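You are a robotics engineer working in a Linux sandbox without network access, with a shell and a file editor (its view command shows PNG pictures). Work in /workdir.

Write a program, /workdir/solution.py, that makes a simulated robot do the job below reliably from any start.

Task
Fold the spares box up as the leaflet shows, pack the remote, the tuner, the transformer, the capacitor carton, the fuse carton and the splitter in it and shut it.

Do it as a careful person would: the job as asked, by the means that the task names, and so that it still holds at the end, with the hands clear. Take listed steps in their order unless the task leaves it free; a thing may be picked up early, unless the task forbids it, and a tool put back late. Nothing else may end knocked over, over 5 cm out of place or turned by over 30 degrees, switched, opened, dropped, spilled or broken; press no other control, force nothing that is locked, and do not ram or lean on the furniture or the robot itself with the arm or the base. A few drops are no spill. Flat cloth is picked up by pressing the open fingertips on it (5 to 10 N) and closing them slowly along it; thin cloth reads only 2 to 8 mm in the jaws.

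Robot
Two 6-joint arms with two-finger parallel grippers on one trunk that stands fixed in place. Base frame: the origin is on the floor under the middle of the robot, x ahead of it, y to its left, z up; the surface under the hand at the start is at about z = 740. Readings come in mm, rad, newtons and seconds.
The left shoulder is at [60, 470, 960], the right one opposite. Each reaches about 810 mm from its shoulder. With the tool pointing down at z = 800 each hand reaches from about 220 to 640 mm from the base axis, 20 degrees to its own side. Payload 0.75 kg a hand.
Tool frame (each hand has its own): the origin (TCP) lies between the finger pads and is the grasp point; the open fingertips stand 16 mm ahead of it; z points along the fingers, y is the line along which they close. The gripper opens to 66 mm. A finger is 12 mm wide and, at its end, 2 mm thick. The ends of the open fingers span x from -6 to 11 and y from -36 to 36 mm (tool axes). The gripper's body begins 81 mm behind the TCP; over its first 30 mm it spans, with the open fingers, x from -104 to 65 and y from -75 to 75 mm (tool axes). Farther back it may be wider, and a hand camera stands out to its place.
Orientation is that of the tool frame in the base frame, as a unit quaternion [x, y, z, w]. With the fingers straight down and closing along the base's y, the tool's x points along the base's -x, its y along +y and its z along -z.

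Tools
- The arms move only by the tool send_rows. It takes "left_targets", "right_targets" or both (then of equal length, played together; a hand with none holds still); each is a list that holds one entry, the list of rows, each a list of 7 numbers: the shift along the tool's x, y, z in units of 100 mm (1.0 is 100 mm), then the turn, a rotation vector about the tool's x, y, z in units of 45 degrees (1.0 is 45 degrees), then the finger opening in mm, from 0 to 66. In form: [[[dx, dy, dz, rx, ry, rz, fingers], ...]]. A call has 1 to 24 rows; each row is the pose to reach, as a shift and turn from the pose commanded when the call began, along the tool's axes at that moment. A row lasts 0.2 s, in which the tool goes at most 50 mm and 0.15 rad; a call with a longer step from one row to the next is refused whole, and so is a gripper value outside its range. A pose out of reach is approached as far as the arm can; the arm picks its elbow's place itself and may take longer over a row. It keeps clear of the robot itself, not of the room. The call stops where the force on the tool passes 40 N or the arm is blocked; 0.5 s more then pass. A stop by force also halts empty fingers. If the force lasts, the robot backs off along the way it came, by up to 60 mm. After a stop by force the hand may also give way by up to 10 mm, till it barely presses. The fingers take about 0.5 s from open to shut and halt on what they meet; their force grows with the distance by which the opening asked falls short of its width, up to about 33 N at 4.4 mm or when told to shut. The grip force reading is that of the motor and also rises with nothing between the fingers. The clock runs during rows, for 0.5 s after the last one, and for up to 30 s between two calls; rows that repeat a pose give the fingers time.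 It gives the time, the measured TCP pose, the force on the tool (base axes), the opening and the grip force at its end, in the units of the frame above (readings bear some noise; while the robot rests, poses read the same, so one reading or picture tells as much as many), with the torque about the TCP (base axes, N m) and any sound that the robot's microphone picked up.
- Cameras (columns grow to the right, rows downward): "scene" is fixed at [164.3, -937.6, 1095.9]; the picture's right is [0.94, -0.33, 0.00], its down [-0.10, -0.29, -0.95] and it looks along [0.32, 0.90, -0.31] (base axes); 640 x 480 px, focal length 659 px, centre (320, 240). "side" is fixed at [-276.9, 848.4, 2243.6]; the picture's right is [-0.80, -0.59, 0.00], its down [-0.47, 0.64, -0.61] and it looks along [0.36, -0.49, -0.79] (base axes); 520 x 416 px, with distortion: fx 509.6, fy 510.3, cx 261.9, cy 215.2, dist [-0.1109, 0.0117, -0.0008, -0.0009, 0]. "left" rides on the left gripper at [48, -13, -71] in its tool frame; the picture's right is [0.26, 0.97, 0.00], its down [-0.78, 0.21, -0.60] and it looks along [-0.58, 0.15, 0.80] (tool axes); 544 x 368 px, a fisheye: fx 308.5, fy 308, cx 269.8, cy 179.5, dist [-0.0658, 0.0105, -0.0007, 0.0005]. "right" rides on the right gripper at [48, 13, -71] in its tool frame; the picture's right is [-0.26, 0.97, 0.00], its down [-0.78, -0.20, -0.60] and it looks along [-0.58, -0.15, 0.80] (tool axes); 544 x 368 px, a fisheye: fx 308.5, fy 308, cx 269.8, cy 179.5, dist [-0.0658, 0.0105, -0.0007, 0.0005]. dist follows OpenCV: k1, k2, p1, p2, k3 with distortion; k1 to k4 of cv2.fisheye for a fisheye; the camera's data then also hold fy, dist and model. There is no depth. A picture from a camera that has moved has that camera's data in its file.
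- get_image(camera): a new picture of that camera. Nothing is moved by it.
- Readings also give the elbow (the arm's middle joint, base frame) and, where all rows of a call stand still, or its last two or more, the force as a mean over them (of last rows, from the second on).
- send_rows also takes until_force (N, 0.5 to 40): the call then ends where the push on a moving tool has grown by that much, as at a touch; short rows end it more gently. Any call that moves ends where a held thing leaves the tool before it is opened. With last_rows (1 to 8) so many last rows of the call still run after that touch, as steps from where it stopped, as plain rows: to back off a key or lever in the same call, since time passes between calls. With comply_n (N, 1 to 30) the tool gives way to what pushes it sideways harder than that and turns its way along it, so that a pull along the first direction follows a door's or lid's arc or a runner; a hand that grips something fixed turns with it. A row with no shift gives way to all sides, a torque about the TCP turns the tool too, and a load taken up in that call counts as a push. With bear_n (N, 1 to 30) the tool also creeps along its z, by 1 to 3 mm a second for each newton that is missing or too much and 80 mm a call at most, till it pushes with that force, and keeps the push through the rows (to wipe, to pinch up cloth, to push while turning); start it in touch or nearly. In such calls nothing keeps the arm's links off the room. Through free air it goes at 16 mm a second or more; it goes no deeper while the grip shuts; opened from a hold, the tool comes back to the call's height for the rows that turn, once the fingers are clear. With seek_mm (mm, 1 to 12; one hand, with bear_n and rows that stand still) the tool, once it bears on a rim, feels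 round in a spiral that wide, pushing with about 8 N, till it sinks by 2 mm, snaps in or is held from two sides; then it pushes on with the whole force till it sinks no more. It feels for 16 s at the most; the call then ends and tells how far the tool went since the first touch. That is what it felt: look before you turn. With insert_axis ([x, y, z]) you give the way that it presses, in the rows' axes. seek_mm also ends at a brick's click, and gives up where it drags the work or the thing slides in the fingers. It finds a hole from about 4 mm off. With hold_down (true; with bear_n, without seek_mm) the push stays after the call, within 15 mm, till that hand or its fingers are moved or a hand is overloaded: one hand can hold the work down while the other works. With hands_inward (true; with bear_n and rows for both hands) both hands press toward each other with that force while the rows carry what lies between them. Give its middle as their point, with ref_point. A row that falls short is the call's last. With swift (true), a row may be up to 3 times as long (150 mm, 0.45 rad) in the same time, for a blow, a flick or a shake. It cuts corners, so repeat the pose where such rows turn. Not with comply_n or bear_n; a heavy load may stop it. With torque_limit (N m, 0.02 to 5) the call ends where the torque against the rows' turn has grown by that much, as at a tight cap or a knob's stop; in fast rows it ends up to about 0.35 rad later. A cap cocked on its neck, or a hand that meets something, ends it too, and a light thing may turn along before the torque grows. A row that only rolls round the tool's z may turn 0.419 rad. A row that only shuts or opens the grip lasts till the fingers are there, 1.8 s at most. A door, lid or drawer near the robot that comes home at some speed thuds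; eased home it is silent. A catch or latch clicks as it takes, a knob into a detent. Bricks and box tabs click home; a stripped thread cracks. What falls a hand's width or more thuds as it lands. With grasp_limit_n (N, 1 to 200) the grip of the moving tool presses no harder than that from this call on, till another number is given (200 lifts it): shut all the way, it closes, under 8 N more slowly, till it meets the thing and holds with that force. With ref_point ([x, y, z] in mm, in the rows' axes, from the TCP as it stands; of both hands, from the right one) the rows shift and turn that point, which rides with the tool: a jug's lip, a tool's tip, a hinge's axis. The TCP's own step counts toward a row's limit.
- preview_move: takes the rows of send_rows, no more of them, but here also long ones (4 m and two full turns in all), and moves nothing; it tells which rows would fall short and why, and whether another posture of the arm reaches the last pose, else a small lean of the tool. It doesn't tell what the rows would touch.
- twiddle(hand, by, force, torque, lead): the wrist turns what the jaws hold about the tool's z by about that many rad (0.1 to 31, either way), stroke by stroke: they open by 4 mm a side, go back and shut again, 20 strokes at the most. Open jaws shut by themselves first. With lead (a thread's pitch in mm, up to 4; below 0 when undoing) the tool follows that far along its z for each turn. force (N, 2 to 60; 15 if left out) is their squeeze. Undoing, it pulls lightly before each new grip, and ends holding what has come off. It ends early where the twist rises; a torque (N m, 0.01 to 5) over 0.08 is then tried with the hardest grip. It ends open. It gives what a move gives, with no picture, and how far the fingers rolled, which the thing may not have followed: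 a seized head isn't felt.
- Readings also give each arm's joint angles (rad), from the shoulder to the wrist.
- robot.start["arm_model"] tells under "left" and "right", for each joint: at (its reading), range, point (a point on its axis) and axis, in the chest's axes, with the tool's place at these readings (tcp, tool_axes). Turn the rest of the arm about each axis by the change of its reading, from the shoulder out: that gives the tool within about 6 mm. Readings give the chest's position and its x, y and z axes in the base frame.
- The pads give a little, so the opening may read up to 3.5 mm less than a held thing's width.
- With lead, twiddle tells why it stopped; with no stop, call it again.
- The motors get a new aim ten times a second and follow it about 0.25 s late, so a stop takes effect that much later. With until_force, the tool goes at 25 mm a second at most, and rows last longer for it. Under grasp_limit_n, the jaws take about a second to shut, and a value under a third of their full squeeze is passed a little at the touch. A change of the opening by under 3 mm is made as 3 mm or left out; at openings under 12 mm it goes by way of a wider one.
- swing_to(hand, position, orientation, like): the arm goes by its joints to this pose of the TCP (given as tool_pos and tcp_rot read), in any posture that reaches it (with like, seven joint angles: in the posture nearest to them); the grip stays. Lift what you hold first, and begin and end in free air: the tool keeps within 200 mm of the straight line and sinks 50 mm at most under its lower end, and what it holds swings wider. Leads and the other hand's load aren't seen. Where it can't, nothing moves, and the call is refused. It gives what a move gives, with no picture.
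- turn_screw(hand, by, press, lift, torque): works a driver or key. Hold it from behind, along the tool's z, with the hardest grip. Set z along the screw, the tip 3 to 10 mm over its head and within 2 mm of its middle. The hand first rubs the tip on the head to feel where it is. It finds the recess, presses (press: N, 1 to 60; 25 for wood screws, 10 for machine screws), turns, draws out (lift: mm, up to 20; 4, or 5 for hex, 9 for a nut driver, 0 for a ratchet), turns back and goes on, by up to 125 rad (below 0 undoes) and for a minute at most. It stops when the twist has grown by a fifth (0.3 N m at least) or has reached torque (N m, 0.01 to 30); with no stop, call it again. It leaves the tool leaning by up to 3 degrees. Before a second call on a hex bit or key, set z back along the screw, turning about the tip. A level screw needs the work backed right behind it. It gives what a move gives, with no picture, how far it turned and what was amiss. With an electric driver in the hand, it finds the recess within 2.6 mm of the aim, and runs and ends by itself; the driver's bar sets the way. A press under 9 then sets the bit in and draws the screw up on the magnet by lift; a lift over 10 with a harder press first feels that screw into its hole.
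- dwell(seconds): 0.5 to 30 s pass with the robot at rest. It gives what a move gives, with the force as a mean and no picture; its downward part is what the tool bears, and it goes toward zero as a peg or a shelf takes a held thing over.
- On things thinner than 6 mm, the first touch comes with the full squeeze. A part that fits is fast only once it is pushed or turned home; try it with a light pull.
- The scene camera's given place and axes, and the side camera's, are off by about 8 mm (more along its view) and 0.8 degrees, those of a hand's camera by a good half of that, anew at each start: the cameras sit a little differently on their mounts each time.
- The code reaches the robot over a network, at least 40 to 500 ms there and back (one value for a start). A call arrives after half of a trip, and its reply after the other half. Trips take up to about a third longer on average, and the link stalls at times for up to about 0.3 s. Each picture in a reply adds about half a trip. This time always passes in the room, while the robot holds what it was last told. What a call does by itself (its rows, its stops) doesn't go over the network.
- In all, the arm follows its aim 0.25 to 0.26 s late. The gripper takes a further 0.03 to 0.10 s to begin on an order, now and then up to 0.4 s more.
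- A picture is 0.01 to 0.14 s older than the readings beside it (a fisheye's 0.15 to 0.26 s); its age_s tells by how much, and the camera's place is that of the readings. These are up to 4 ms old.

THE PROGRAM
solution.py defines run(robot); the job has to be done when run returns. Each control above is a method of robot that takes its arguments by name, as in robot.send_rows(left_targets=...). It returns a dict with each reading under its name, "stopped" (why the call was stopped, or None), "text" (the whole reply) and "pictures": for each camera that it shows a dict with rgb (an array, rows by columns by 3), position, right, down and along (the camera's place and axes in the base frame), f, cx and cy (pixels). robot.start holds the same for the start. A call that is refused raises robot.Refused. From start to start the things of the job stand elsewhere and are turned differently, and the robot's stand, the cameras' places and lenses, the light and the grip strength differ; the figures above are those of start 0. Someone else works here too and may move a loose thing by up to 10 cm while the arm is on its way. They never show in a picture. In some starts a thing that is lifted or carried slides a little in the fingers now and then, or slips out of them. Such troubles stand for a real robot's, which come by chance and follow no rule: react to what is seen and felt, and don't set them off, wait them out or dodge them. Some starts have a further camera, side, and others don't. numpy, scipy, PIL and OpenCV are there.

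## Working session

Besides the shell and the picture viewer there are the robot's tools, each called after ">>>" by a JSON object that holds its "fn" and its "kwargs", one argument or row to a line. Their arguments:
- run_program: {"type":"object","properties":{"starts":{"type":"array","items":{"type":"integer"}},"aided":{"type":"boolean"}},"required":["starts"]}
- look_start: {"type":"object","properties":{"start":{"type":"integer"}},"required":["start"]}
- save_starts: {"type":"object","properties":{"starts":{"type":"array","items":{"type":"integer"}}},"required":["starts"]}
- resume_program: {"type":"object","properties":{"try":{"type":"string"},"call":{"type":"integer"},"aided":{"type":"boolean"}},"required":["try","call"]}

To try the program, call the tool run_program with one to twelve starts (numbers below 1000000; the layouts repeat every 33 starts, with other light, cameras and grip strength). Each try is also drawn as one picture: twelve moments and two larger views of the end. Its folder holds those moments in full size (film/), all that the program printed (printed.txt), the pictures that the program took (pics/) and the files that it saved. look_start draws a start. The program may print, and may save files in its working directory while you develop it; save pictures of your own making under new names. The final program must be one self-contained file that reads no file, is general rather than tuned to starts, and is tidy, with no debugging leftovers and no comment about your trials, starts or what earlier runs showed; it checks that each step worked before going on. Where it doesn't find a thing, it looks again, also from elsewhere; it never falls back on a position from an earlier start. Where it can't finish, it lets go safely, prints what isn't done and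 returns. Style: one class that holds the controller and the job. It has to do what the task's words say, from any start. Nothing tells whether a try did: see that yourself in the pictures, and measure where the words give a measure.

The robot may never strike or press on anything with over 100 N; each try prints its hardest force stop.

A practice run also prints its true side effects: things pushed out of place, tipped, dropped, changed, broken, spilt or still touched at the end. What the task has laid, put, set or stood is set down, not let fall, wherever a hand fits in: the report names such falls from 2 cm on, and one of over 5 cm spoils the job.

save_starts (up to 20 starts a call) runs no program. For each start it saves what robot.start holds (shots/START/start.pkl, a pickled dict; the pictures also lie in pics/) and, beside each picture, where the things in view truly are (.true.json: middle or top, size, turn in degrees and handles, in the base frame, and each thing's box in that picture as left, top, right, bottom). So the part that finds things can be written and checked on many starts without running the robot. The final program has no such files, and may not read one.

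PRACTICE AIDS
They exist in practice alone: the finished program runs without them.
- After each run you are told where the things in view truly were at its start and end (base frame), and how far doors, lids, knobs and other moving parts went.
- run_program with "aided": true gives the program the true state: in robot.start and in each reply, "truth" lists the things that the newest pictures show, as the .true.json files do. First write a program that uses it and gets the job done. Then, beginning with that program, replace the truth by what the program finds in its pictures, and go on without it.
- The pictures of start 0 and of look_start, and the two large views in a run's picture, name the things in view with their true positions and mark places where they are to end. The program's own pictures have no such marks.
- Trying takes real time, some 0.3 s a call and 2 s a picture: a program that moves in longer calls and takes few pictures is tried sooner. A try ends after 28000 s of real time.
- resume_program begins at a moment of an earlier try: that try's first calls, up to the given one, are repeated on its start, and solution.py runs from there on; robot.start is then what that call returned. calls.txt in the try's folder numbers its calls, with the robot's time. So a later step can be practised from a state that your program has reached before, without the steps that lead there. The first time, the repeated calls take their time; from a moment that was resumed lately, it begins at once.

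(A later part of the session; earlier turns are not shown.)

>>> {"fn": "run_program", "kwargs": {
  "starts": [52,22,26,37,39,40,41,42,43,44,48,50],
  "aided": true
}}

```text
start 52: the program ran to its end; ended at 1380 s after 780 calls; force stops 0; side effects: none; picture: runs/061_start52/film.png
truly, at the start (base frame, mm): spares box middle [416.0, -154.0, 741.0], turned 10.0 degrees; remote middle [349.0, 280.0, 749.0], turned 96.0 degrees; spares box inside top [416.0, -153.0, 743.0], turned 10.0 degrees; tuner middle [415.0, -413.0, 748.0], turned 3.0 degrees; transformer middle [586.0, 205.0, 756.0], turned 12.0 degrees; capacitor carton middle [303.0, -404.0, 755.0], turned 79.0 degrees; fuse carton middle [624.0, -367.0, 751.0], turned -78.0 degrees; splitter middle [480.0, -572.0, 750.0], turned 38.0 degrees; spares box left back ear middle [257.0, -67.0, 741.0], turned to 0.0 degrees (shut 90.0, open 0.0); spares box left lid wing middle [246.0, 48.0, 741.0], turned to 0.0 degrees (shut 90.0, open 0.0); spares box back wall middle [395.0, -41.0, 741.0], turned to -0.0 degrees (shut 90.0, open 0.0); spares box lid middle [375.0, 68.0, 741.0], turned to 0.0 degrees (shut 90.0, open 0.0); spares box left side middle [278.0, -180.0, 741.0], turned to 0.0 degrees (shut 90.0, open 0.0); spares box lid flap middle [356.0, 172.0, 741.0], turned to 0.0 degrees (shut 90.0, open 0.0); spares box right lid wing middle [503.0, 95.0, 741.0], turned to 0.0 degrees (shut 90.0, open 0.0); spares box right back ear middle [534.0, -16.0, 741.0], turned to 0.0 degrees (shut 90.0, open 0.0)
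truly, at the end (base frame, mm): spares box middle [395.0, -38.0, 741.0], turned -1.0 degrees; remote middle [394.0, 20.0, 752.0], turned 89.0 degrees; spares box inside top [395.0, -36.0, 743.0], turned -1.0 degrees; tuner middle [464.0, -40.0, 751.0], turned 1.0 degrees; transformer middle [314.0, -35.0, 759.0], turned 1.0 degrees; capacitor carton middle [384.0, -34.0, 758.0], turned -4.0 degrees; fuse carton middle [355.0, -83.0, 754.0], turned -179.0 degrees; splitter middle [428.0, -84.0, 753.0], turned 180.0 degrees; spares box wall top middle [393.0, -126.0, 790.0], turned to 78.7 degrees (shut 90.0, open 0.0); spares box front wall middle [393.0, -130.0, 766.0], turned to 89.5 degrees (shut 90.0, open 0.0); spares box inner wall middle [393.0, -123.0, 767.0], turned to 100.3 degrees (shut 90.0, open 0.0); spares box lid flap middle [393.0, -119.0, 763.0], turned to 88.4 degrees (shut 90.0, open 0.0); spares box left front ear middle [306.0, -125.0, 766.0], turned to 89.6 degrees (shut 90.0, open 0.0); spares box back wall middle [396.0, 54.0, 766.0], turned to 90.3 degrees (shut 90.0, open 0.0); spares box left back ear middle [307.0, 52.0, 766.0], turned to 89.8 degrees (shut 90.0, open 0.0); spares box lid middle [395.0, -33.0, 786.0], turned to 91.9 degrees (shut 90.0, open 0.0)
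truly, parts that move: spares box left back ear turns from 90 (shut) to 0 (open) degrees: 0 at the start, -23.2 to 154.3 on the way, 89.8 at the end; spares box left lid wing turns from 90 (shut) to 0 (open) degrees: 0 at the start, 0 to 154.1 on the way, 90.3 at the end; spares box back wall turns from 90 (shut) to 0 (open) degrees: -0 at the start, -0.5 to 90.5 on the way, 90.3 at the end; spares box lid turns from 90 (shut) to 0 (open) degrees: 0 at the start, -4.2 to 91.9 on the way, 91.9 at the end; spares box left side turns from 90 (shut) to 0 (open) degrees: 0 at the start, 0 to 144.7 on the way, 89.7 at the end; spares box lid flap turns from 90 (shut) to 0 (open) degrees: 0 at the start, -17.7 to 118.5 on the way, 88.4 at the end; spares box right lid wing turns from 90 (shut) to 0 (open) degrees: 0 at the start, 0 to 157 on the way, 93.4 at the end; spares box right back ear turns from 90 (shut) to 0 (open) degrees: 0 at the start, -27.1 to 154.6 on the way, 89.8 at the end

start 22: the program ran to its end; ended at 1349 s after 759 calls; force stops 0; side effects: none; picture: runs/061_start22/film.png
truly, at the start (base frame, mm): spares box middle [393.0, -31.0, 741.0], turned -2.0 degrees; remote middle [370.0, 486.0, 749.0], turned 36.0 degrees; spares box inside top [393.0, -29.0, 743.0], turned -2.0 degrees; tuner middle [603.0, -339.0, 748.0], turned -13.0 degrees; transformer middle [504.0, 444.0, 756.0], turned 146.0 degrees; capacitor carton middle [257.0, -326.0, 755.0], turned 163.0 degrees; fuse carton middle [481.0, -293.0, 751.0], turned -35.0 degrees; splitter middle [575.0, -247.0, 750.0], turned 20.0 degrees; spares box inner wall middle [386.0, -200.0, 741.0], turned to 0.0 degrees (shut 90.0, open 0.0); spares box wall top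 middle [387.0, -174.0, 741.0], turned to -0.0 degrees (shut 90.0, open 0.0); spares box front wall middle [388.0, -146.0, 741.0], turned to -0.0 degrees (shut 90.0, open 0.0); spares box back wall middle [398.0, 85.0, 741.0], turned to -0.0 degrees (shut 90.0, open 0.0); spares box left front ear middle [248.0, -142.0, 741.0], turned to -0.0 degrees (shut 90.0, open 0.0); spares box left back ear middle [258.0, 91.0, 741.0], turned to 0.0 degrees (shut 90.0, open 0.0); spares box lid middle [403.0, 195.0, 741.0], turned to 0.0 degrees (shut 90.0, open 0.0); spares box right front ear middle [529.0, -154.0, 741.0], turned to -0.0 degrees (shut 90.0, open 0.0)
truly, at the end (base frame, mm): spares box middle [373.0, -45.0, 741.0], turned -1.0 degrees; remote middle [367.0, 13.0, 752.0], turned 90.0 degrees; spares box inside top [373.0, -43.0, 743.0], turned -1.0 degrees; tuner middle [427.0, -44.0, 751.0], turned 178.0 degrees; transformer middle [305.0, -41.0, 759.0], turned 179.0 degrees; fuse carton middle [337.0, -89.0, 754.0], turned -2.0 degrees; splitter middle [403.0, -90.0, 753.0], turned -1.0 degrees; spares box wall top middle [371.0, -133.0, 790.0], turned to 77.6 degrees (shut 90.0, open 0.0); spares box front wall middle [371.0, -136.0, 766.0], turned to 89.6 degrees (shut 90.0, open 0.0); spares box inner wall middle [371.0, -129.0, 767.0], turned to 101.3 degrees (shut 90.0, open 0.0); spares box lid flap middle [371.0, -126.0, 763.0], turned to 88.5 degrees (shut 90.0, open 0.0); spares box left front ear middle [283.0, -131.0, 766.0], turned to 89.6 degrees (shut 90.0, open 0.0); spares box right front ear middle [458.0, -135.0, 766.0], turned to 89.6 degrees (shut 90.0, open 0.0); spares box back wall middle [375.0, 47.0, 766.0], turned to 90.3 degrees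 (shut 90.0, open 0.0); spares box lid middle [373.0, -40.0, 786.0], turned to 91.8 degrees (shut 90.0, open 0.0); spares box left back ear middle [285.0, 46.0, 766.0], turned to 89.8 degrees (shut 90.0, open 0.0)
truly, parts that move: spares box inner wall turns from 90 (shut) to 0 (open) degrees: 0 at the start, 0 to 110.9 on the way, 101.3 at the end; spares box wall top turns from 90 (shut) to 0 (open) degrees: -0 at the start, -0.1 to 87.4 on the way, 77.6 at the end; spares box front wall turns from 90 (shut) to 0 (open) degrees: -0 at the start, -0 to 90.8 on the way, 89.6 at the end; spares box back wall turns from 90 (shut) to 0 (open) degrees: -0 at the start, -0.2 to 90.5 on the way, 90.3 at the end; spares box left front ear turns from 90 (shut) to 0 (open) degrees: -0 at the start, -21.3 to 147.4 on the way, 89.6 at the end; spares box left back ear turns from 90 (shut) to 0 (open) degrees: 0 at the start, -21.3 to 156.6 on the way, 89.8 at the end; spares box lid turns from 90 (shut) to 0 (open) degrees: 0 at the start, -5.9 to 91.8 on the way, 91.8 at the end; spares box right front ear turns from 90 (shut) to 0 (open) degrees: -0 at the start, -27.9 to 149.7 on the way, 89.6 at the end

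start 26: the program ran to its end; ended at 1131 s after 698 calls; force stops 0; side effects: none; picture: runs/061_start26/film.png
truly, at the start (base frame, mm): spares box middle [296.0, -77.0, 741.0], turned -5.0 degrees; remote middle [387.0, 341.0, 749.0], turned -77.0 degrees; spares box inside top [297.0, -76.0, 743.0], turned -5.0 degrees; tuner middle [518.0, -327.0, 748.0], turned -144.0 degrees; transformer middle [521.0, 325.0, 756.0], turned -177.0 degrees; capacitor carton middle [394.0, -416.0, 755.0], turned -106.0 degrees; fuse carton middle [297.0, -460.0, 751.0], turned -67.0 degrees; splitter middle [310.0, -384.0, 750.0], turned 132.0 degrees; spares box right front ear middle [426.0, -207.0, 741.0], turned to -0.0 degrees (shut 90.0, open 0.0); spares box inner wall middle [281.0, -247.0, 741.0], turned to 0.0 degrees (shut 90.0, open 0.0); reflector screen middle [370.0, -613.0, 785.0], turned -90.0 degrees; spares box wall top middle [284.0, -220.0, 741.0], turned to -0.0 degrees (shut 90.0, open 0.0); spares box back wall middle [307.0, 38.0, 741.0], turned to -0.0 degrees (shut 90.0, open 0.0); spares box front wall middle [286.0, -193.0, 741.0], turned to -0.0 degrees (shut 90.0, open 0.0); spares box left back ear middle [167.0, 50.0, 741.0], turned to 0.0 degrees (shut 90.0, open 0.0); spares box lid middle [316.0, 148.0, 741.0], turned to 0.0 degrees (shut 90.0, open 0.0)
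truly, at the end (base frame, mm): spares box middle [377.0, -40.0, 741.0], turned 0.0 degrees; remote middle [375.0, 19.0, 752.0], turned -91.0 degrees; spares box inside top [377.0, -38.0, 743.0], turned 0.0 degrees; tuner middle [439.0, -40.0, 751.0], turned 178.0 degrees; transformer middle [303.0, -39.0, 759.0], turned 179.0 degrees; capacitor carton middle [365.0, -32.0, 758.0], turned 175.0 degrees; fuse carton middle [339.0, -83.0, 754.0], turned 0.0 degrees; splitter middle [412.0, -84.0, 753.0], turned 179.0 degrees; spares box wall top middle [376.0, -128.0, 790.0], turned to 79.8 degrees (shut 90.0, open 0.0); spares box front wall middle [376.0, -131.0, 766.0], turned to 89.5 degrees (shut 90.0, open 0.0); spares box inner wall middle [376.0, -124.0, 767.0], turned to 99.2 degrees (shut 90.0, open 0.0); spares box lid flap middle [376.0, -120.0, 768.0], turned to 87.6 degrees (shut 90.0, open 0.0); spares box back wall middle [377.0, 53.0, 766.0], turned to 88.3 degrees (shut 90.0, open 0.0); spares box right front ear middle [463.0, -129.0, 766.0], turned to 89.6 degrees (shut 90.0, open 0.0); spares box lid middle [377.0, -33.0, 789.0], turned to 92.3 degrees (shut 90.0, open 0.0); spares box left back ear middle [288.0, 50.0, 766.0], turned to 89.5 degrees (shut 90.0, open 0.0)
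truly, parts that move: spares box right front ear turns from 90 (shut) to 0 (open) degrees: -0 at the start, -67.4 to 151.2 on the way, 89.6 at the end; spares box inner wall turns from 90 (shut) to 0 (open) degrees: 0 at the start, 0 to 108.7 on the way, 99.2 at the end; spares box wall top turns from 90 (shut) to 0 (open) degrees: -0 at the start, -0.2 to 97 on the way, 79.8 at the end; spares box back wall turns from 90 (shut) to 0 (open) degrees: -0 at the start, -0.5 to 90.5 on the way, 88.3 at the end; spares box front wall turns from 90 (shut) to 0 (open) degrees: -0 at the start, -0 to 90.6 on the way, 89.5 at the end; spares box left back ear turns from 90 (shut) to 0 (open) degrees: 0 at the start, -24.4 to 154.6 on the way, 89.5 at the end; spares box lid turns from 90 (shut) to 0 (open) degrees: 0 at the start, -6.2 to 92.3 on the way, 92.3 at the end; spares box lid flap turns from 90 (shut) to 0 (open) degrees: 0 at the start, -13.5 to 127.6 on the way, 87.6 at the end

start 37: the program ran to its end; ended at 1477 s after 759 calls; force stops 0; side effects: none; picture: runs/061_start37/film.png
truly, at the start (base frame, mm): spares box middle [410.0, -39.0, 741.0], turned 10.0 degrees; remote middle [556.0, 412.0, 749.0], turned 68.0 degrees; spares box inside top [410.0, -37.0, 743.0], turned 10.0 degrees; tuner middle [567.0, -407.0, 748.0], turned -172.0 degrees; transformer middle [512.0, 324.0, 756.0], turned -173.0 degrees; capacitor carton middle [406.0, -397.0, 755.0], turned -112.0 degrees; fuse carton middle [298.0, -380.0, 751.0], turned -110.0 degrees; splitter middle [446.0, -283.0, 750.0], turned 154.0 degrees; spares box left front ear middle [292.0, -178.0, 741.0], turned to -0.0 degrees (shut 90.0, open 0.0); spares box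 left back ear middle [252.0, 51.0, 741.0], turned to 0.0 degrees (shut 90.0, open 0.0); spares box inner wall middle [439.0, -206.0, 741.0], turned to -0.0 degrees (shut 90.0, open 0.0); spares box wall top middle [434.0, -180.0, 741.0], turned to -0.0 degrees (shut 90.0, open 0.0); spares box front wall middle [430.0, -153.0, 741.0], turned to -0.0 degrees (shut 90.0, open 0.0); spares box back wall middle [391.0, 75.0, 741.0], turned to -0.0 degrees (shut 90.0, open 0.0); spares box left side middle [272.0, -62.0, 741.0], turned to 0.0 degrees (shut 90.0, open 0.0); spares box left lid wing middle [243.0, 165.0, 741.0], turned to 0.0 degrees (shut 90.0, open 0.0)
truly, at the end (base frame, mm): spares box middle [392.0, -47.0, 741.0], turned -2.0 degrees; remote middle [394.0, 11.0, 752.0], turned 88.0 degrees; spares box inside top [392.0, -46.0, 743.0], turned -2.0 degrees; tuner middle [464.0, -52.0, 751.0], turned -2.0 degrees; transformer middle [317.0, -42.0, 759.0], turned 177.0 degrees; capacitor carton middle [384.0, -40.0, 758.0], turned 174.0 degrees; fuse carton middle [356.0, -93.0, 754.0], turned 179.0 degrees; splitter middle [426.0, -95.0, 753.0], turned 178.0 degrees; spares box wall top middle [389.0, -136.0, 790.0], turned to 81.5 degrees (shut 90.0, open 0.0); spares box front wall middle [389.0, -139.0, 766.0], turned to 89.5 degrees (shut 90.0, open 0.0); spares box inner wall middle [389.0, -132.0, 767.0], turned to 97.5 degrees (shut 90.0, open 0.0); spares box lid flap middle [389.0, -128.0, 764.0], turned to 86.3 degrees (shut 90.0, open 0.0); spares box left front ear middle [302.0, -133.0, 766.0], turned to 89.6 degrees (shut 90.0, open 0.0); spares box right front ear middle [476.0, -139.0, 766.0], turned to 89.6 degrees (shut 90.0, open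 0.0); spares box back wall middle [395.0, 45.0, 766.0], turned to 88.2 degrees (shut 90.0, open 0.0); spares box lid middle [392.0, -41.0, 787.0], turned to 93.6 degrees (shut 90.0, open 0.0)
truly, parts that move: spares box left front ear turns from 90 (shut) to 0 (open) degrees: -0 at the start, -20.9 to 148.2 on the way, 89.6 at the end; spares box left back ear turns from 90 (shut) to 0 (open) degrees: 0 at the start, -20.8 to 153.3 on the way, 89.5 at the end; spares box inner wall turns from 90 (shut) to 0 (open) degrees: -0 at the start, -0 to 108.7 on the way, 97.5 at the end; spares box wall top turns from 90 (shut) to 0 (open) degrees: -0 at the start, -0.2 to 97.2 on the way, 81.5 at the end; spares box front wall turns from 90 (shut) to 0 (open) degrees: -0 at the start, -0 to 90.8 on the way, 89.5 at the end; spares box back wall turns from 90 (shut) to 0 (open) degrees: -0 at the start, -0.4 to 90.5 on the way, 88.2 at the end; spares box left side turns from 90 (shut) to 0 (open) degrees: 0 at the start, 0 to 143.7 on the way, 89.7 at the end; spares box left lid wing turns from 90 (shut) to 0 (open) degrees: 0 at the start, 0 to 148.6 on the way, 88.4 at the end

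start 39: the program ran to its end; ended at 1322 s after 723 calls; force stops 0; side effects: none; picture: runs/061_start39/film.png
truly, at the start (base frame, mm): spares box middle [351.0, -82.0, 741.0], turned 8.0 degrees; remote middle [380.0, 388.0, 749.0], turned -8.0 degrees; spares box inside top [351.0, -80.0, 743.0], turned 8.0 degrees; tuner middle [533.0, -347.0, 748.0], turned 120.0 degrees; transformer middle [465.0, 357.0, 756.0], turned 111.0 degrees; capacitor carton middle [356.0, -336.0, 755.0], turned 55.0 degrees; fuse carton middle [246.0, -356.0, 751.0], turned -79.0 degrees; splitter middle [382.0, -477.0, 750.0], turned -77.0 degrees; spares box back wall middle [336.0, 33.0, 741.0], turned to -0.0 degrees (shut 90.0, open 0.0); spares box lid middle [321.0, 143.0, 741.0], turned to 0.0 degrees (shut 90.0, open 0.0); spares box right back ear middle [475.0, 51.0, 741.0], turned to 0.0 degrees (shut 90.0, open 0.0); spares box inner wall middle [374.0, -250.0, 741.0], turned to -0.0 degrees (shut 90.0, open 0.0); spares box wall top middle [371.0, -224.0, 741.0], turned to -0.0 degrees (shut 90.0, open 0.0); spares box front wall middle [367.0, -196.0, 741.0], turned to -0.0 degrees (shut 90.0, open 0.0); spares box left back ear middle [197.0, 14.0, 741.0], turned to 0.0 degrees (shut 90.0, open 0.0); spares box left front ear middle [228.0, -217.0, 741.0], turned to -0.0 degrees (shut 90.0, open 0.0)
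truly, at the end (base frame, mm): spares box middle [369.0, -38.0, 741.0], turned -2.0 degrees; remote middle [368.0, 24.0, 752.0], turned 89.0 degrees; spares box inside top [369.0, -36.0, 743.0], turned -2.0 degrees; tuner middle [427.0, -37.0, 751.0], turned -179.0 degrees; transformer middle [293.0, -32.0, 759.0], turned -2.0 degrees; capacitor carton middle [360.0, -32.0, 758.0], turned -3.0 degrees; fuse carton middle [337.0, -83.0, 754.0], turned 178.0 degrees; splitter middle [406.0, -87.0, 753.0], turned -1.0 degrees; spares box wall top middle [367.0, -127.0, 790.0], turned to 79.9 degrees (shut 90.0, open 0.0); spares box front wall middle [367.0, -130.0, 766.0], turned to 89.5 degrees (shut 90.0, open 0.0); spares box inner wall middle [367.0, -123.0, 767.0], turned to 99.1 degrees (shut 90.0, open 0.0); spares box lid flap middle [367.0, -119.0, 763.0], turned to 88.5 degrees (shut 90.0, open 0.0); spares box left front ear middle [280.0, -124.0, 766.0], turned to 89.6 degrees (shut 90.0, open 0.0); spares box right front ear middle [454.0, -129.0, 766.0], turned to 89.6 degrees (shut 90.0, open 0.0); spares box back wall middle [372.0, 53.0, 766.0], turned to 90.3 degrees (shut 90.0, open 0.0); spares box lid middle [369.0, -33.0, 786.0], turned to 91.9 degrees (shut 90.0, open 0.0)
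truly, parts that move: spares box back wall turns from 90 (shut) to 0 (open) degrees: -0 at the start, -0.5 to 90.5 on the way, 90.3 at the end; spares box lid turns from 90 (shut) to 0 (open) degrees: 0 at the start, -6.5 to 91.9 on the way, 91.9 at the end; spares box right back ear turns from 90 (shut) to 0 (open) degrees: 0 at the start, -27.9 to 153 on the way, 90 at the end; spares box inner wall turns from 90 (shut) to 0 (open) degrees: -0 at the start, -0 to 107.5 on the way, 99.1 at the end; spares box wall top turns from 90 (shut) to 0 (open) degrees: -0 at the start, -0.2 to 97.5 on the way, 79.9 at the end; spares box front wall turns from 90 (shut) to 0 (open) degrees: -0 at the start, -0 to 90.7 on the way, 89.5 at the end; spares box left back ear turns from 90 (shut) to 0 (open) degrees: 0 at the start, -22.8 to 155.7 on the way, 89.8 at the end; spares box left front ear turns from 90 (shut) to 0 (open) degrees: -0 at the start, -22.8 to 147.9 on the way, 89.6 at the end

start 40: the program ran to its end; ended at 1247 s after 732 calls; force stops 0; side effects: none; picture: runs/061_start40/film.png
truly, at the start (base frame, mm): spares box middle [361.0, -53.0, 741.0], turned 8.0 degrees; remote middle [554.0, 351.0, 749.0], turned -67.0 degrees; spares box inside top [361.0, -52.0, 743.0], turned 8.0 degrees; tuner middle [513.0, -288.0, 748.0], turned 165.0 degrees; transformer middle [376.0, 348.0, 756.0], turned 31.0 degrees; capacitor carton middle [595.0, -410.0, 755.0], turned 171.0 degrees; fuse carton middle [393.0, -454.0, 751.0], turned -3.0 degrees; splitter middle [320.0, -300.0, 750.0], turned -157.0 degrees; spares box back wall middle [344.0, 61.0, 741.0], turned to -0.0 degrees (shut 90.0, open 0.0); reflector screen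 middle [420.0, -563.0, 785.0], turned -90.0 degrees; spares box lid middle [329.0, 171.0, 741.0], turned to 0.0 degrees (shut 90.0, open 0.0); spares box inner wall middle [385.0, -222.0, 741.0], turned to -0.0 degrees (shut 90.0, open 0.0); spares box right back ear middle [484.0, 81.0, 741.0], turned to 0.0 degrees (shut 90.0, open 0.0); spares box left back ear middle [205.0, 41.0, 741.0], turned to 0.0 degrees (shut 90.0, open 0.0); spares box wall top middle [381.0, -195.0, 741.0], turned to -0.0 degrees (shut 90.0, open 0.0); spares box right side middle [500.0, -33.0, 741.0], turned to 0.0 degrees (shut 90.0, open 0.0)
truly, at the end (base frame, mm): spares box middle [367.0, -35.0, 741.0], turned -1.0 degrees; remote middle [368.0, 26.0, 752.0], turned -92.0 degrees; spares box inside top [367.0, -33.0, 743.0], turned -1.0 degrees; tuner middle [423.0, -36.0, 751.0], turned 178.0 degrees; transformer middle [296.0, -29.0, 759.0], turned -3.0 degrees; capacitor carton middle [358.0, -28.0, 758.0], turned 178.0 degrees; fuse carton middle [330.0, -80.0, 754.0], turned 1.0 degrees; splitter middle [403.0, -83.0, 753.0], turned 178.0 degrees; spares box wall top middle [365.0, -124.0, 790.0], turned to 78.6 degrees (shut 90.0, open 0.0); spares box front wall middle [365.0, -127.0, 766.0], turned to 89.5 degrees (shut 90.0, open 0.0); spares box inner wall middle [365.0, -120.0, 767.0], turned to 100.4 degrees (shut 90.0, open 0.0); spares box lid flap middle [365.0, -116.0, 763.0], turned to 88.5 degrees (shut 90.0, open 0.0); spares box left front ear middle [278.0, -122.0, 766.0], turned to 89.6 degrees (shut 90.0, open 0.0); spares box right front ear middle [453.0, -125.0, 766.0], turned to 89.6 degrees (shut 90.0, open 0.0); spares box back wall middle [368.0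, 56.0, 766.0], turned to 90.3 degrees (shut 90.0, open 0.0); spares box lid middle [367.0, -30.0, 786.0], turned to 91.8 degrees (shut 90.0, open 0.0)
truly, parts that move: spares box back wall turns from 90 (shut) to 0 (open) degrees: -0 at the start, -0.3 to 90.5 on the way, 90.3 at the end; spares box lid turns from 90 (shut) to 0 (open) degrees: 0 at the start, -5.9 to 91.8 on the way, 91.8 at the end; spares box inner wall turns from 90 (shut) to 0 (open) degrees: -0 at the start, -0 to 110.8 on the way, 100.4 at the end; spares box right back ear turns from 90 (shut) to 0 (open) degrees: 0 at the start, -22.1 to 154.8 on the way, 89.9 at the end; spares box left back ear turns from 90 (shut) to 0 (open) degrees: 0 at the start, -28.5 to 155.3 on the way, 89.8 at the end; spares box wall top turns from 90 (shut) to 0 (open) degrees: -0 at the start, -0.2 to 91.1 on the way, 78.6 at the end; spares box right side turns from 90 (shut) to 0 (open) degrees: 0 at the start, 0 to 144.1 on the way, 88.7 at the end; spares box lid flap turns from 90 (shut) to 0 (open) degrees: 0 at the start, -18.2 to 121.1 on the way, 88.5 at the end

start 41: the program ran to its end; ended at 1242 s after 723 calls; force stops 0; side effects: none; picture: runs/061_start41/film.png
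truly, at the start (base frame, mm): spares box middle [316.0, -151.0, 741.0], turned 16.0 degrees; remote middle [389.0, 253.0, 749.0], turned -62.0 degrees; spares box inside top [315.0, -150.0, 743.0], turned 16.0 degrees; tuner middle [421.0, -396.0, 748.0], turned 79.0 degrees; transformer middle [426.0, 377.0, 756.0], turned 67.0 degrees; capacitor carton middle [224.0, -467.0, 755.0], turned 24.0 degrees; fuse carton middle [331.0, -444.0, 751.0], turned -160.0 degrees; splitter middle [516.0, -406.0, 750.0], turned 171.0 degrees; spares box back wall middle [284.0, -40.0, 741.0], turned to -0.0 degrees (shut 90.0, open 0.0); spares box lid middle [254.0, 66.0, 741.0], turned to -0.0 degrees (shut 90.0, open 0.0); spares box right lid wing middle [379.0, 105.0, 741.0], turned to 0.0 degrees (shut 90.0, open 0.0); spares box right back ear middle [419.0, -2.0, 741.0], turned to 0.0 degrees (shut 90.0, open 0.0); spares box left lid wing middle [127.0, 34.0, 741.0], turned to 0.0 degrees (shut 90.0, open 0.0); spares box lid flap middle [225.0, 169.0, 741.0], turned to 0.0 degrees (shut 90.0, open 0.0); spares box left back ear middle [149.0, -79.0, 741.0], turned to 0.0 degrees (shut 90.0, open 0.0); spares box right side middle [451.0, -113.0, 741.0], turned to 0.0 degrees (shut 90.0, open 0.0)
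truly, at the end (base frame, mm): spares box middle [370.0, -41.0, 741.0], turned -2.0 degrees; remote middle [370.0, 19.0, 752.0], turned -93.0 degrees; spares box inside top [370.0, -39.0, 743.0], turned -2.0 degrees; tuner middle [436.0, -42.0, 751.0], turned 0.0 degrees; transformer middle [299.0, -35.0, 759.0], turned 179.0 degrees; capacitor carton middle [357.0, -35.0, 758.0], turned -5.0 degrees; fuse carton middle [332.0, -88.0, 754.0], turned 178.0 degrees; splitter middle [402.0, -89.0, 753.0], turned 178.0 degrees; spares box wall top middle [366.0, -130.0, 790.0], turned to 79.5 degrees (shut 90.0, open 0.0); spares box front wall middle [366.0, -133.0, 766.0], turned to 89.5 degrees (shut 90.0, open 0.0); spares box inner wall middle [367.0, -126.0, 767.0], turned to 99.5 degrees (shut 90.0, open 0.0); spares box lid flap middle [367.0, -122.0, 763.0], turned to 86.7 degrees (shut 90.0, open 0.0); spares box left front ear middle [279.0, -126.0, 765.0], turned to 89.6 degrees (shut 90.0, open 0.0); spares box back wall middle [373.0, 51.0, 766.0], turned to 88.9 degrees (shut 90.0, open 0.0); spares box lid middle [370.0, -35.0, 786.0], turned to 93.3 degrees (shut 90.0, open 0.0); spares box left side middle [254.0, -37.0, 766.0], turned to 90.1 degrees (shut 90.0, open 0.0)
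truly, parts that move: spares box back wall turns from 90 (shut) to 0 (open) degrees: -0 at the start, -0.5 to 90.5 on the way, 88.9 at the end; spares box lid turns from 90 (shut) to 0 (open) degrees: -0 at the start, -6.6 to 93.3 on the way, 93.3 at the end; spares box right lid wing turns from 90 (shut) to 0 (open) degrees: 0 at the start, 0 to 155.7 on the way, 92.6 at the end; spares box right back ear turns from 90 (shut) to 0 (open) degrees: 0 at the start, -53.6 to 155.7 on the way, 89.5 at the end; spares box left lid wing turns from 90 (shut) to 0 (open) degrees: 0 at the start, 0 to 156 on the way, 92.6 at the end; spares box lid flap turns from 90 (shut) to 0 (open) degrees: 0 at the start, -14.7 to 118.6 on the way, 86.7 at the end; spares box left back ear turns from 90 (shut) to 0 (open) degrees: 0 at the start, -21.8 to 153.7 on the way, 89.5 at the end; spares box right side turns from 90 (shut) to 0 (open) degrees: 0 at the start, 0 to 153.3 on the way, 89.5 at the end

start 42: the program ran to its end; ended at 1261 s after 769 calls; force stops 0; side effects: none; picture: runs/061_start42/film.png
truly, at the start (base frame, mm): spares box middle [493.0, 5.0, 741.0], turned -5.0 degrees; remote middle [341.0, 432.0, 749.0], turned 80.0 degrees; spares box inside top [493.0, 6.0, 743.0], turned -5.0 degrees; tuner middle [618.0, -251.0, 748.0], turned 50.0 degrees; transformer middle [506.0, 398.0, 756.0], turned -24.0 degrees; capacitor carton middle [382.0, -247.0, 755.0], turned 90.0 degrees; fuse carton middle [309.0, -255.0, 751.0], turned 64.0 degrees; splitter middle [481.0, -255.0, 750.0], turned 174.0 degrees; spares box left front ear middle [343.0, -101.0, 741.0], turned to -0.0 degrees (shut 90.0, open 0.0); spares box inner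 wall middle [479.0, -165.0, 741.0], turned to 0.0 degrees (shut 90.0, open 0.0); spares box wall top middle [481.0, -138.0, 741.0], turned to -0.0 degrees (shut 90.0, open 0.0); spares box front wall middle [484.0, -111.0, 741.0], turned to -0.0 degrees (shut 90.0, open 0.0); spares box left back ear middle [362.0, 131.0, 741.0], turned to 0.0 degrees (shut 90.0, open 0.0); spares box left side middle [353.0, 16.0, 741.0], turned to 0.0 degrees (shut 90.0, open 0.0); spares box left lid wing middle [381.0, 244.0, 741.0], turned to 0.0 degrees (shut 90.0, open 0.0); spares box right front ear middle [624.0, -124.0, 741.0], turned to -0.0 degrees (shut 90.0, open 0.0)
truly, at the end (base frame, mm): spares box middle [387.0, -32.0, 741.0], turned -1.0 degrees; remote middle [387.0, 25.0, 752.0], turned 90.0 degrees; spares box inside top [387.0, -30.0, 743.0], turned -1.0 degrees; tuner middle [455.0, -35.0, 751.0], turned -1.0 degrees; transformer middle [313.0, -32.0, 759.0], turned -2.0 degrees; capacitor carton middle [378.0, -26.0, 758.0], turned -4.0 degrees; fuse carton middle [354.0, -77.0, 754.0], turned 0.0 degrees; splitter middle [423.0, -78.0, 753.0], turned 178.0 degrees; spares box wall top middle [386.0, -120.0, 790.0], turned to 80.4 degrees (shut 90.0, open 0.0); spares box front wall middle [386.0, -123.0, 766.0], turned to 89.5 degrees (shut 90.0, open 0.0); spares box inner wall middle [386.0, -116.0, 767.0], turned to 98.6 degrees (shut 90.0, open 0.0); spares box lid flap middle [386.0, -113.0, 764.0], turned to 88.5 degrees (shut 90.0, open 0.0); spares box left front ear middle [299.0, -119.0, 765.0], turned to 89.6 degrees (shut 90.0, open 0.0); spares box right front ear middle [473.0, -121.0, 766.0], turned to 89.6 degrees (shut 90.0, open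 0.0); spares box back wall middle [389.0, 60.0, 766.0], turned to 90.3 degrees (shut 90.0, open 0.0); spares box lid middle [387.0, -27.0, 786.0], turned to 91.8 degrees (shut 90.0, open 0.0)
truly, parts that move: spares box left front ear turns from 90 (shut) to 0 (open) degrees: -0 at the start, -41.3 to 147.9 on the way, 89.6 at the end; spares box inner wall turns from 90 (shut) to 0 (open) degrees: 0 at the start, 0 to 107.6 on the way, 98.6 at the end; spares box wall top turns from 90 (shut) to 0 (open) degrees: -0 at the start, -0.1 to 97.3 on the way, 80.4 at the end; spares box front wall turns from 90 (shut) to 0 (open) degrees: -0 at the start, -0.1 to 90.6 on the way, 89.5 at the end; spares box left back ear turns from 90 (shut) to 0 (open) degrees: 0 at the start, -41.3 to 154.8 on the way, 89.8 at the end; spares box left side turns from 90 (shut) to 0 (open) degrees: 0 at the start, 0 to 149.9 on the way, 90.6 at the end; spares box left lid wing turns from 90 (shut) to 0 (open) degrees: 0 at the start, 0 to 156.1 on the way, 92 at the end; spares box right front ear turns from 90 (shut) to 0 (open) degrees: -0 at the start, -26.8 to 150.9 on the way, 89.6 at the end

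start 43: the program ran to its end; ended at 1322 s after 787 calls; force stops 0; side effects: none; picture: runs/061_start43/film.png
truly, at the start (base frame, mm): spares box middle [420.0, -34.0, 741.0], turned 8.0 degrees; remote middle [592.0, 355.0, 749.0], turned -84.0 degrees; spares box inside top [420.0, -32.0, 743.0], turned 8.0 degrees; tuner middle [474.0, -284.0, 748.0], turned 18.0 degrees; transformer middle [264.0, 416.0, 756.0], turned -47.0 degrees; capacitor carton middle [370.0, -311.0, 755.0], turned 157.0 degrees; fuse carton middle [287.0, -297.0, 751.0], turned -11.0 degrees; splitter middle [492.0, -368.0, 750.0], turned 141.0 degrees; spares box back wall middle [404.0, 81.0, 741.0], turned to -0.0 degrees (shut 90.0, open 0.0); spares box left front ear middle [298.0, -170.0, 741.0], turned to -0.0 degrees (shut 90.0, open 0.0); spares box inner wall middle [444.0, -202.0, 741.0], turned to 0.0 degrees (shut 90.0, open 0.0); spares box wall top middle [440.0, -176.0, 741.0], turned to -0.0 degrees (shut 90.0, open 0.0); spares box front wall middle [437.0, -149.0, 741.0], turned to -0.0 degrees (shut 90.0, open 0.0); spares box left back ear middle [265.0, 61.0, 741.0], turned to 0.0 degrees (shut 90.0, open 0.0); spares box lid middle [389.0, 190.0, 741.0], turned to 0.0 degrees (shut 90.0, open 0.0); spares box left side middle [281.0, -54.0, 741.0], turned to 0.0 degrees (shut 90.0, open 0.0)
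truly, at the end (base frame, mm): spares box middle [377.0, -41.0, 741.0], turned -1.0 degrees; remote middle [379.0, 17.0, 752.0], turned -91.0 degrees; spares box inside top [377.0, -39.0, 743.0], turned -1.0 degrees; tuner middle [445.0, -41.0, 751.0], turned 0.0 degrees; transformer middle [295.0, -37.0, 759.0], turned -3.0 degrees; capacitor carton middle [369.0, -33.0, 758.0], turned 174.0 degrees; fuse carton middle [338.0, -86.0, 754.0], turned -2.0 degrees; splitter middle [411.0, -85.0, 753.0], turned 179.0 degrees; spares box wall top middle [375.0, -129.0, 790.0], turned to 81.1 degrees (shut 90.0, open 0.0); spares box front wall middle [375.0, -133.0, 766.0], turned to 89.5 degrees (shut 90.0, open 0.0); spares box inner wall middle [376.0, -126.0, 767.0], turned to 97.9 degrees (shut 90.0, open 0.0); spares box lid flap middle [376.0, -122.0, 763.0], turned to 88.6 degrees (shut 90.0, open 0.0); spares box left front ear middle [288.0, -128.0, 766.0], turned to 89.6 degrees (shut 90.0, open 0.0); spares box right front ear middle [463.0, -131.0, 766.0], turned to 89.6 degrees (shut 90.0, open 0.0); spares box back wall middle [378.0, 51.0, 766.0], turned to 90.3 degrees (shut 90.0, open 0.0); spares box lid middle [377.0, -36.0, 786.0], turned to 91.7 degrees (shut 90.0, open 0.0)
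truly, parts that move: spares box back wall turns from 90 (shut) to 0 (open) degrees: -0 at the start, -0.6 to 90.5 on the way, 90.3 at the end; spares box left front ear turns from 90 (shut) to 0 (open) degrees: -0 at the start, -16.5 to 147.6 on the way, 89.6 at the end; spares box inner wall turns from 90 (shut) to 0 (open) degrees: 0 at the start, 0 to 109.5 on the way, 97.9 at the end; spares box wall top turns from 90 (shut) to 0 (open) degrees: -0 at the start, -0.2 to 97.4 on the way, 81.1 at the end; spares box front wall turns from 90 (shut) to 0 (open) degrees: -0 at the start, -0 to 91.6 on the way, 89.5 at the end; spares box left back ear turns from 90 (shut) to 0 (open) degrees: 0 at the start, -16.4 to 151.7 on the way, 89.8 at the end; spares box lid turns from 90 (shut) to 0 (open) degrees: 0 at the start, -5.5 to 91.7 on the way, 91.7 at the end; spares box left side turns from 90 (shut) to 0 (open) degrees: 0 at the start, 0 to 142.2 on the way, 89.3 at the end

start 44: the program ran to its end; ended at 1432 s after 802 calls; force stops 0; side effects: none; picture: runs/061_start44/film.png
truly, at the start (base frame, mm): spares box middle [457.0, -110.0, 741.0], turned -4.0 degrees; remote middle [326.0, 356.0, 749.0], turned 148.0 degrees; spares box inside top [458.0, -108.0, 743.0], turned -4.0 degrees; tuner middle [534.0, -455.0, 748.0], turned -18.0 degrees; transformer middle [470.0, 296.0, 756.0], turned -148.0 degrees; capacitor carton middle [512.0, -356.0, 755.0], turned 43.0 degrees; fuse carton middle [337.0, -362.0, 751.0], turned 148.0 degrees; splitter middle [431.0, -486.0, 750.0], turned 86.0 degrees; spares box left back ear middle [325.0, 14.0, 741.0], turned to 0.0 degrees (shut 90.0, open 0.0); spares box left lid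 wing middle [342.0, 128.0, 741.0], turned to 0.0 degrees (shut 90.0, open 0.0); spares box left side middle [317.0, -101.0, 741.0], turned to 0.0 degrees (shut 90.0, open 0.0); spares box inner wall middle [446.0, -279.0, 741.0], turned to 0.0 degrees (shut 90.0, open 0.0); spares box back wall middle [465.0, 6.0, 741.0], turned to -0.0 degrees (shut 90.0, open 0.0); spares box wall top middle [448.0, -253.0, 741.0], turned to -0.0 degrees (shut 90.0, open 0.0); spares box lid middle [472.0, 116.0, 741.0], turned to 0.0 degrees (shut 90.0, open 0.0); spares box front wall middle [450.0, -225.0, 741.0], turned to -0.0 degrees (shut 90.0, open 0.0)
truly, at the end (base frame, mm): spares box middle [401.0, -102.0, 741.0], turned -2.0 degrees; remote middle [403.0, -49.0, 752.0], turned 88.0 degrees; spares box inside top [401.0, -100.0, 743.0], turned -2.0 degrees; tuner middle [474.0, -92.0, 751.0], turned -2.0 degrees; transformer middle [322.0, -86.0, 759.0], turned 173.0 degrees; capacitor carton middle [396.0, -88.0, 758.0], turned -2.0 degrees; fuse carton middle [364.0, -140.0, 754.0], turned 177.0 degrees; splitter middle [436.0, -144.0, 753.0], turned -1.0 degrees; spares box lid flap middle [403.0, -42.0, 956.0], turned to 50.6 degrees (shut 90.0, open 0.0); spares box wall top middle [398.0, -190.0, 790.0], turned to 78.3 degrees (shut 90.0, open 0.0); spares box lid middle [404.0, -2.0, 864.0], turned to 51.8 degrees (shut 90.0, open 0.0); spares box inner wall middle [398.0, -186.0, 767.0], turned to 100.7 degrees (shut 90.0, open 0.0); spares box left lid wing middle [291.0, -18.0, 862.0], turned to 88.0 degrees (shut 90.0, open 0.0); spares box front wall middle [398.0, -193.0, 766.0], turned to 89.5 degrees (shut 90.0, open 0.0); spares box left front ear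 middle [310.0, -187.0, 766.0], turned to 89.6 degrees (shut 90.0, open 0.0); spares box right front ear middle [486.0, -193.0, 766.0], turned to 89.6 degrees (shut 90.0, open 0.0)
truly, parts that move: spares box left back ear turns from 90 (shut) to 0 (open) degrees: 0 at the start, -44 to 154.9 on the way, 89 at the end; spares box left lid wing turns from 90 (shut) to 0 (open) degrees: 0 at the start, 0 to 153.9 on the way, 88 at the end; spares box left side turns from 90 (shut) to 0 (open) degrees: 0 at the start, 0 to 150.6 on the way, 88.8 at the end; spares box inner wall turns from 90 (shut) to 0 (open) degrees: 0 at the start, 0 to 108.6 on the way, 100.7 at the end; spares box back wall turns from 90 (shut) to 0 (open) degrees: -0 at the start, -0.1 to 90.5 on the way, 52.5 at the end; spares box wall top turns from 90 (shut) to 0 (open) degrees: -0 at the start, -0.2 to 91.1 on the way, 78.3 at the end; spares box lid turns from 90 (shut) to 0 (open) degrees: 0 at the start, -5.5 to 87.4 on the way, 51.8 at the end; spares box front wall turns from 90 (shut) to 0 (open) degrees: -0 at the start, -0 to 90.8 on the way, 89.5 at the end

start 48: the program ran to its end; ended at 1463 s after 771 calls; force stops 0; side effects: none; picture: runs/061_start48/film.png
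truly, at the start (base frame, mm): spares box middle [321.0, -183.0, 741.0], turned -18.0 degrees; remote middle [341.0, 280.0, 749.0], turned -2.0 degrees; spares box inside top [322.0, -181.0, 743.0], turned -18.0 degrees; tuner middle [352.0, -506.0, 748.0], turned -127.0 degrees; transformer middle [527.0, 197.0, 756.0], turned -7.0 degrees; capacitor carton middle [476.0, -397.0, 755.0], turned -121.0 degrees; fuse carton middle [235.0, -402.0, 751.0], turned 79.0 degrees; splitter middle [261.0, -475.0, 750.0], turned 151.0 degrees; spares box left back ear middle [223.0, -31.0, 741.0], turned to 0.0 degrees (shut 90.0, open 0.0); spares box back wall middle [357.0, -73.0, 741.0], turned to -0.0 degrees (shut 90.0, open 0.0); spares box left lid wing middle [267.0, 75.0, 741.0], turned to 0.0 degrees (shut 90.0, open 0.0); spares box left side middle [187.0, -140.0, 741.0], turned to 0.0 degrees (shut 90.0, open 0.0); spares box lid middle [390.0, 33.0, 741.0], turned to 0.0 degrees (shut 90.0, open 0.0); spares box inner wall middle [270.0, -345.0, 741.0], turned to 0.0 degrees (shut 90.0, open 0.0); spares box wall top middle [278.0, -319.0, 741.0], turned to -0.0 degrees (shut 90.0, open 0.0); spares box front wall middle [286.0, -293.0, 741.0], turned to -0.0 degrees (shut 90.0, open 0.0)
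truly, at the end (base frame, mm): spares box middle [365.0, -36.0, 741.0], turned -1.0 degrees; remote middle [365.0, 22.0, 752.0], turned 90.0 degrees; tuner middle [430.0, -37.0, 751.0], turned 180.0 degrees; transformer middle [291.0, -33.0, 759.0], turned 0.0 degrees; capacitor carton middle [355.0, -32.0, 758.0], turned 179.0 degrees; fuse carton middle [327.0, -82.0, 754.0], turned -1.0 degrees; splitter middle [401.0, -83.0, 753.0], turned 178.0 degrees; spares box wall top middle [364.0, -125.0, 790.0], turned to 77.5 degrees (shut 90.0, open 0.0); spares box front wall middle [364.0, -128.0, 766.0], turned to 89.6 degrees (shut 90.0, open 0.0); spares box inner wall middle [364.0, -121.0, 767.0], turned to 101.5 degrees (shut 90.0, open 0.0); spares box lid flap middle [364.0, -118.0, 765.0], turned to 89.0 degrees (shut 90.0, open 0.0); spares box back wall middle [366.0, 55.0, 766.0], turned to 90.3 degrees (shut 90.0, open 0.0); spares box right front ear middle [451.0, -126.0, 766.0], turned to 89.6 degrees (shut 90.0, open 0.0); spares box lid middle [365.0, -32.0, 787.0], turned to 91.3 degrees (shut 90.0, open 0.0); spares box left back ear middle [276.0, 53.0, 765.0], turned to 90.0 degrees (shut 90.0, open 0.0); spares box right back ear middle [456.0, 51.0, 766.0], turned to 89.8 degrees (shut 90.0, open 0.0)
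truly, parts that move: spares box left back ear turns from 90 (shut) to 0 (open) degrees: 0 at the start, -27.5 to 156.3 on the way, 90 at the end; spares box back wall turns from 90 (shut) to 0 (open) degrees: -0 at the start, -0.3 to 90.5 on the way, 90.3 at the end; spares box left lid wing turns from 90 (shut) to 0 (open) degrees: 0 at the start, 0 to 156.1 on the way, 92.9 at the end; spares box left side turns from 90 (shut) to 0 (open) degrees: 0 at the start, 0 to 146.1 on the way, 90 at the end; spares box lid turns from 90 (shut) to 0 (open) degrees: 0 at the start, -8.2 to 91.3 on the way, 91.3 at the end; spares box inner wall turns from 90 (shut) to 0 (open) degrees: 0 at the start, 0 to 110.3 on the way, 101.5 at the end; spares box wall top turns from 90 (shut) to 0 (open) degrees: -0 at the start, -0.1 to 89.8 on the way, 77.5 at the end; spares box front wall turns from 90 (shut) to 0 (open) degrees: -0 at the start, -0 to 90.6 on the way, 89.6 at the end

start 50: the program ran to its end; ended at 1457 s after 798 calls; force stops 0; side effects: none; picture: runs/061_start50/film.png
truly, at the start (base frame, mm): spares box middle [340.0, -135.0, 741.0], turned 10.0 degrees; remote middle [270.0, 277.0, 749.0], turned -93.0 degrees; spares box inside top [340.0, -133.0, 743.0], turned 10.0 degrees; tuner middle [482.0, -474.0, 748.0], turned -122.0 degrees; transformer middle [378.0, 322.0, 756.0], turned -14.0 degrees; capacitor carton middle [245.0, -456.0, 755.0], turned 42.0 degrees; fuse carton middle [526.0, -303.0, 751.0], turned 82.0 degrees; splitter middle [250.0, -362.0, 750.0], turned 35.0 degrees; spares box back wall middle [320.0, -21.0, 741.0], turned to -0.0 degrees (shut 90.0, open 0.0); spares box left back ear middle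 [181.0, -46.0, 741.0], turned to 0.0 degrees (shut 90.0, open 0.0); spares box lid middle [300.0, 88.0, 741.0], turned to 0.0 degrees (shut 90.0, open 0.0); spares box left lid wing middle [171.0, 68.0, 741.0], turned to 0.0 degrees (shut 90.0, open 0.0); spares box left side middle [201.0, -160.0, 741.0], turned to 0.0 degrees (shut 90.0, open 0.0); spares box right back ear middle [458.0, 3.0, 741.0], turned to 0.0 degrees (shut 90.0, open 0.0); spares box inner wall middle [370.0, -302.0, 741.0], turned to -0.0 degrees (shut 90.0, open 0.0); spares box wall top middle [365.0, -276.0, 741.0], turned to -0.0 degrees (shut 90.0, open 0.0)
truly, at the end (base frame, mm): spares box middle [372.0, -42.0, 741.0], turned 0.0 degrees; remote middle [374.0, 18.0, 752.0], turned -90.0 degrees; spares box inside top [372.0, -41.0, 743.0], turned 0.0 degrees; tuner middle [428.0, -42.0, 751.0], turned -180.0 degrees; transformer middle [301.0, -38.0, 759.0], turned -65.0 degrees; capacitor carton middle [367.0, -36.0, 758.0], turned -4.0 degrees; fuse carton middle [336.0, -88.0, 754.0], turned 0.0 degrees; splitter middle [406.0, -88.0, 753.0], turned 2.0 degrees; spares box wall top middle [372.0, -131.0, 790.0], turned to 77.6 degrees (shut 90.0, open 0.0); spares box front wall middle [372.0, -134.0, 766.0], turned to 89.5 degrees (shut 90.0, open 0.0); spares box inner wall middle [372.0, -127.0, 767.0], turned to 101.4 degrees (shut 90.0, open 0.0); spares box lid flap middle [372.0, -123.0, 768.0], turned to 86.8 degrees (shut 90.0, open 0.0); spares box left front ear middle [284.0, -130.0, 766.0], turned to 89.6 degrees (shut 90.0, open 0.0); spares box right front ear middle [459.0, -131.0, 766.0], turned to 89.6 degrees (shut 90.0, open 0.0); spares box back wall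 middle [373.0, 50.0, 766.0], turned to 87.5 degrees (shut 90.0, open 0.0); spares box lid middle [372.0, -35.0, 789.0], turned to 92.9 degrees (shut 90.0, open 0.0)
truly, parts that move: spares box back wall turns from 90 (shut) to 0 (open) degrees: -0 at the start, -0.3 to 90.5 on the way, 87.5 at the end; spares box left back ear turns from 90 (shut) to 0 (open) degrees: 0 at the start, -23.4 to 156 on the way, 89.9 at the end; spares box lid turns from 90 (shut) to 0 (open) degrees: 0 at the start, -6.8 to 92.9 on the way, 92.9 at the end; spares box left lid wing turns from 90 (shut) to 0 (open) degrees: 0 at the start, 0 to 156.2 on the way, 92.8 at the end; spares box left side turns from 90 (shut) to 0 (open) degrees: 0 at the start, 0 to 144.5 on the way, 89.7 at the end; spares box right back ear turns from 90 (shut) to 0 (open) degrees: 0 at the start, -31.1 to 156.2 on the way, 89.7 at the end; spares box inner wall turns from 90 (shut) to 0 (open) degrees: -0 at the start, -0 to 109.7 on the way, 101.4 at the end; spares box wall top turns from 90 (shut) to 0 (open) degrees: -0 at the start, -0.1 to 87.8 on the way, 77.6 at the end
```

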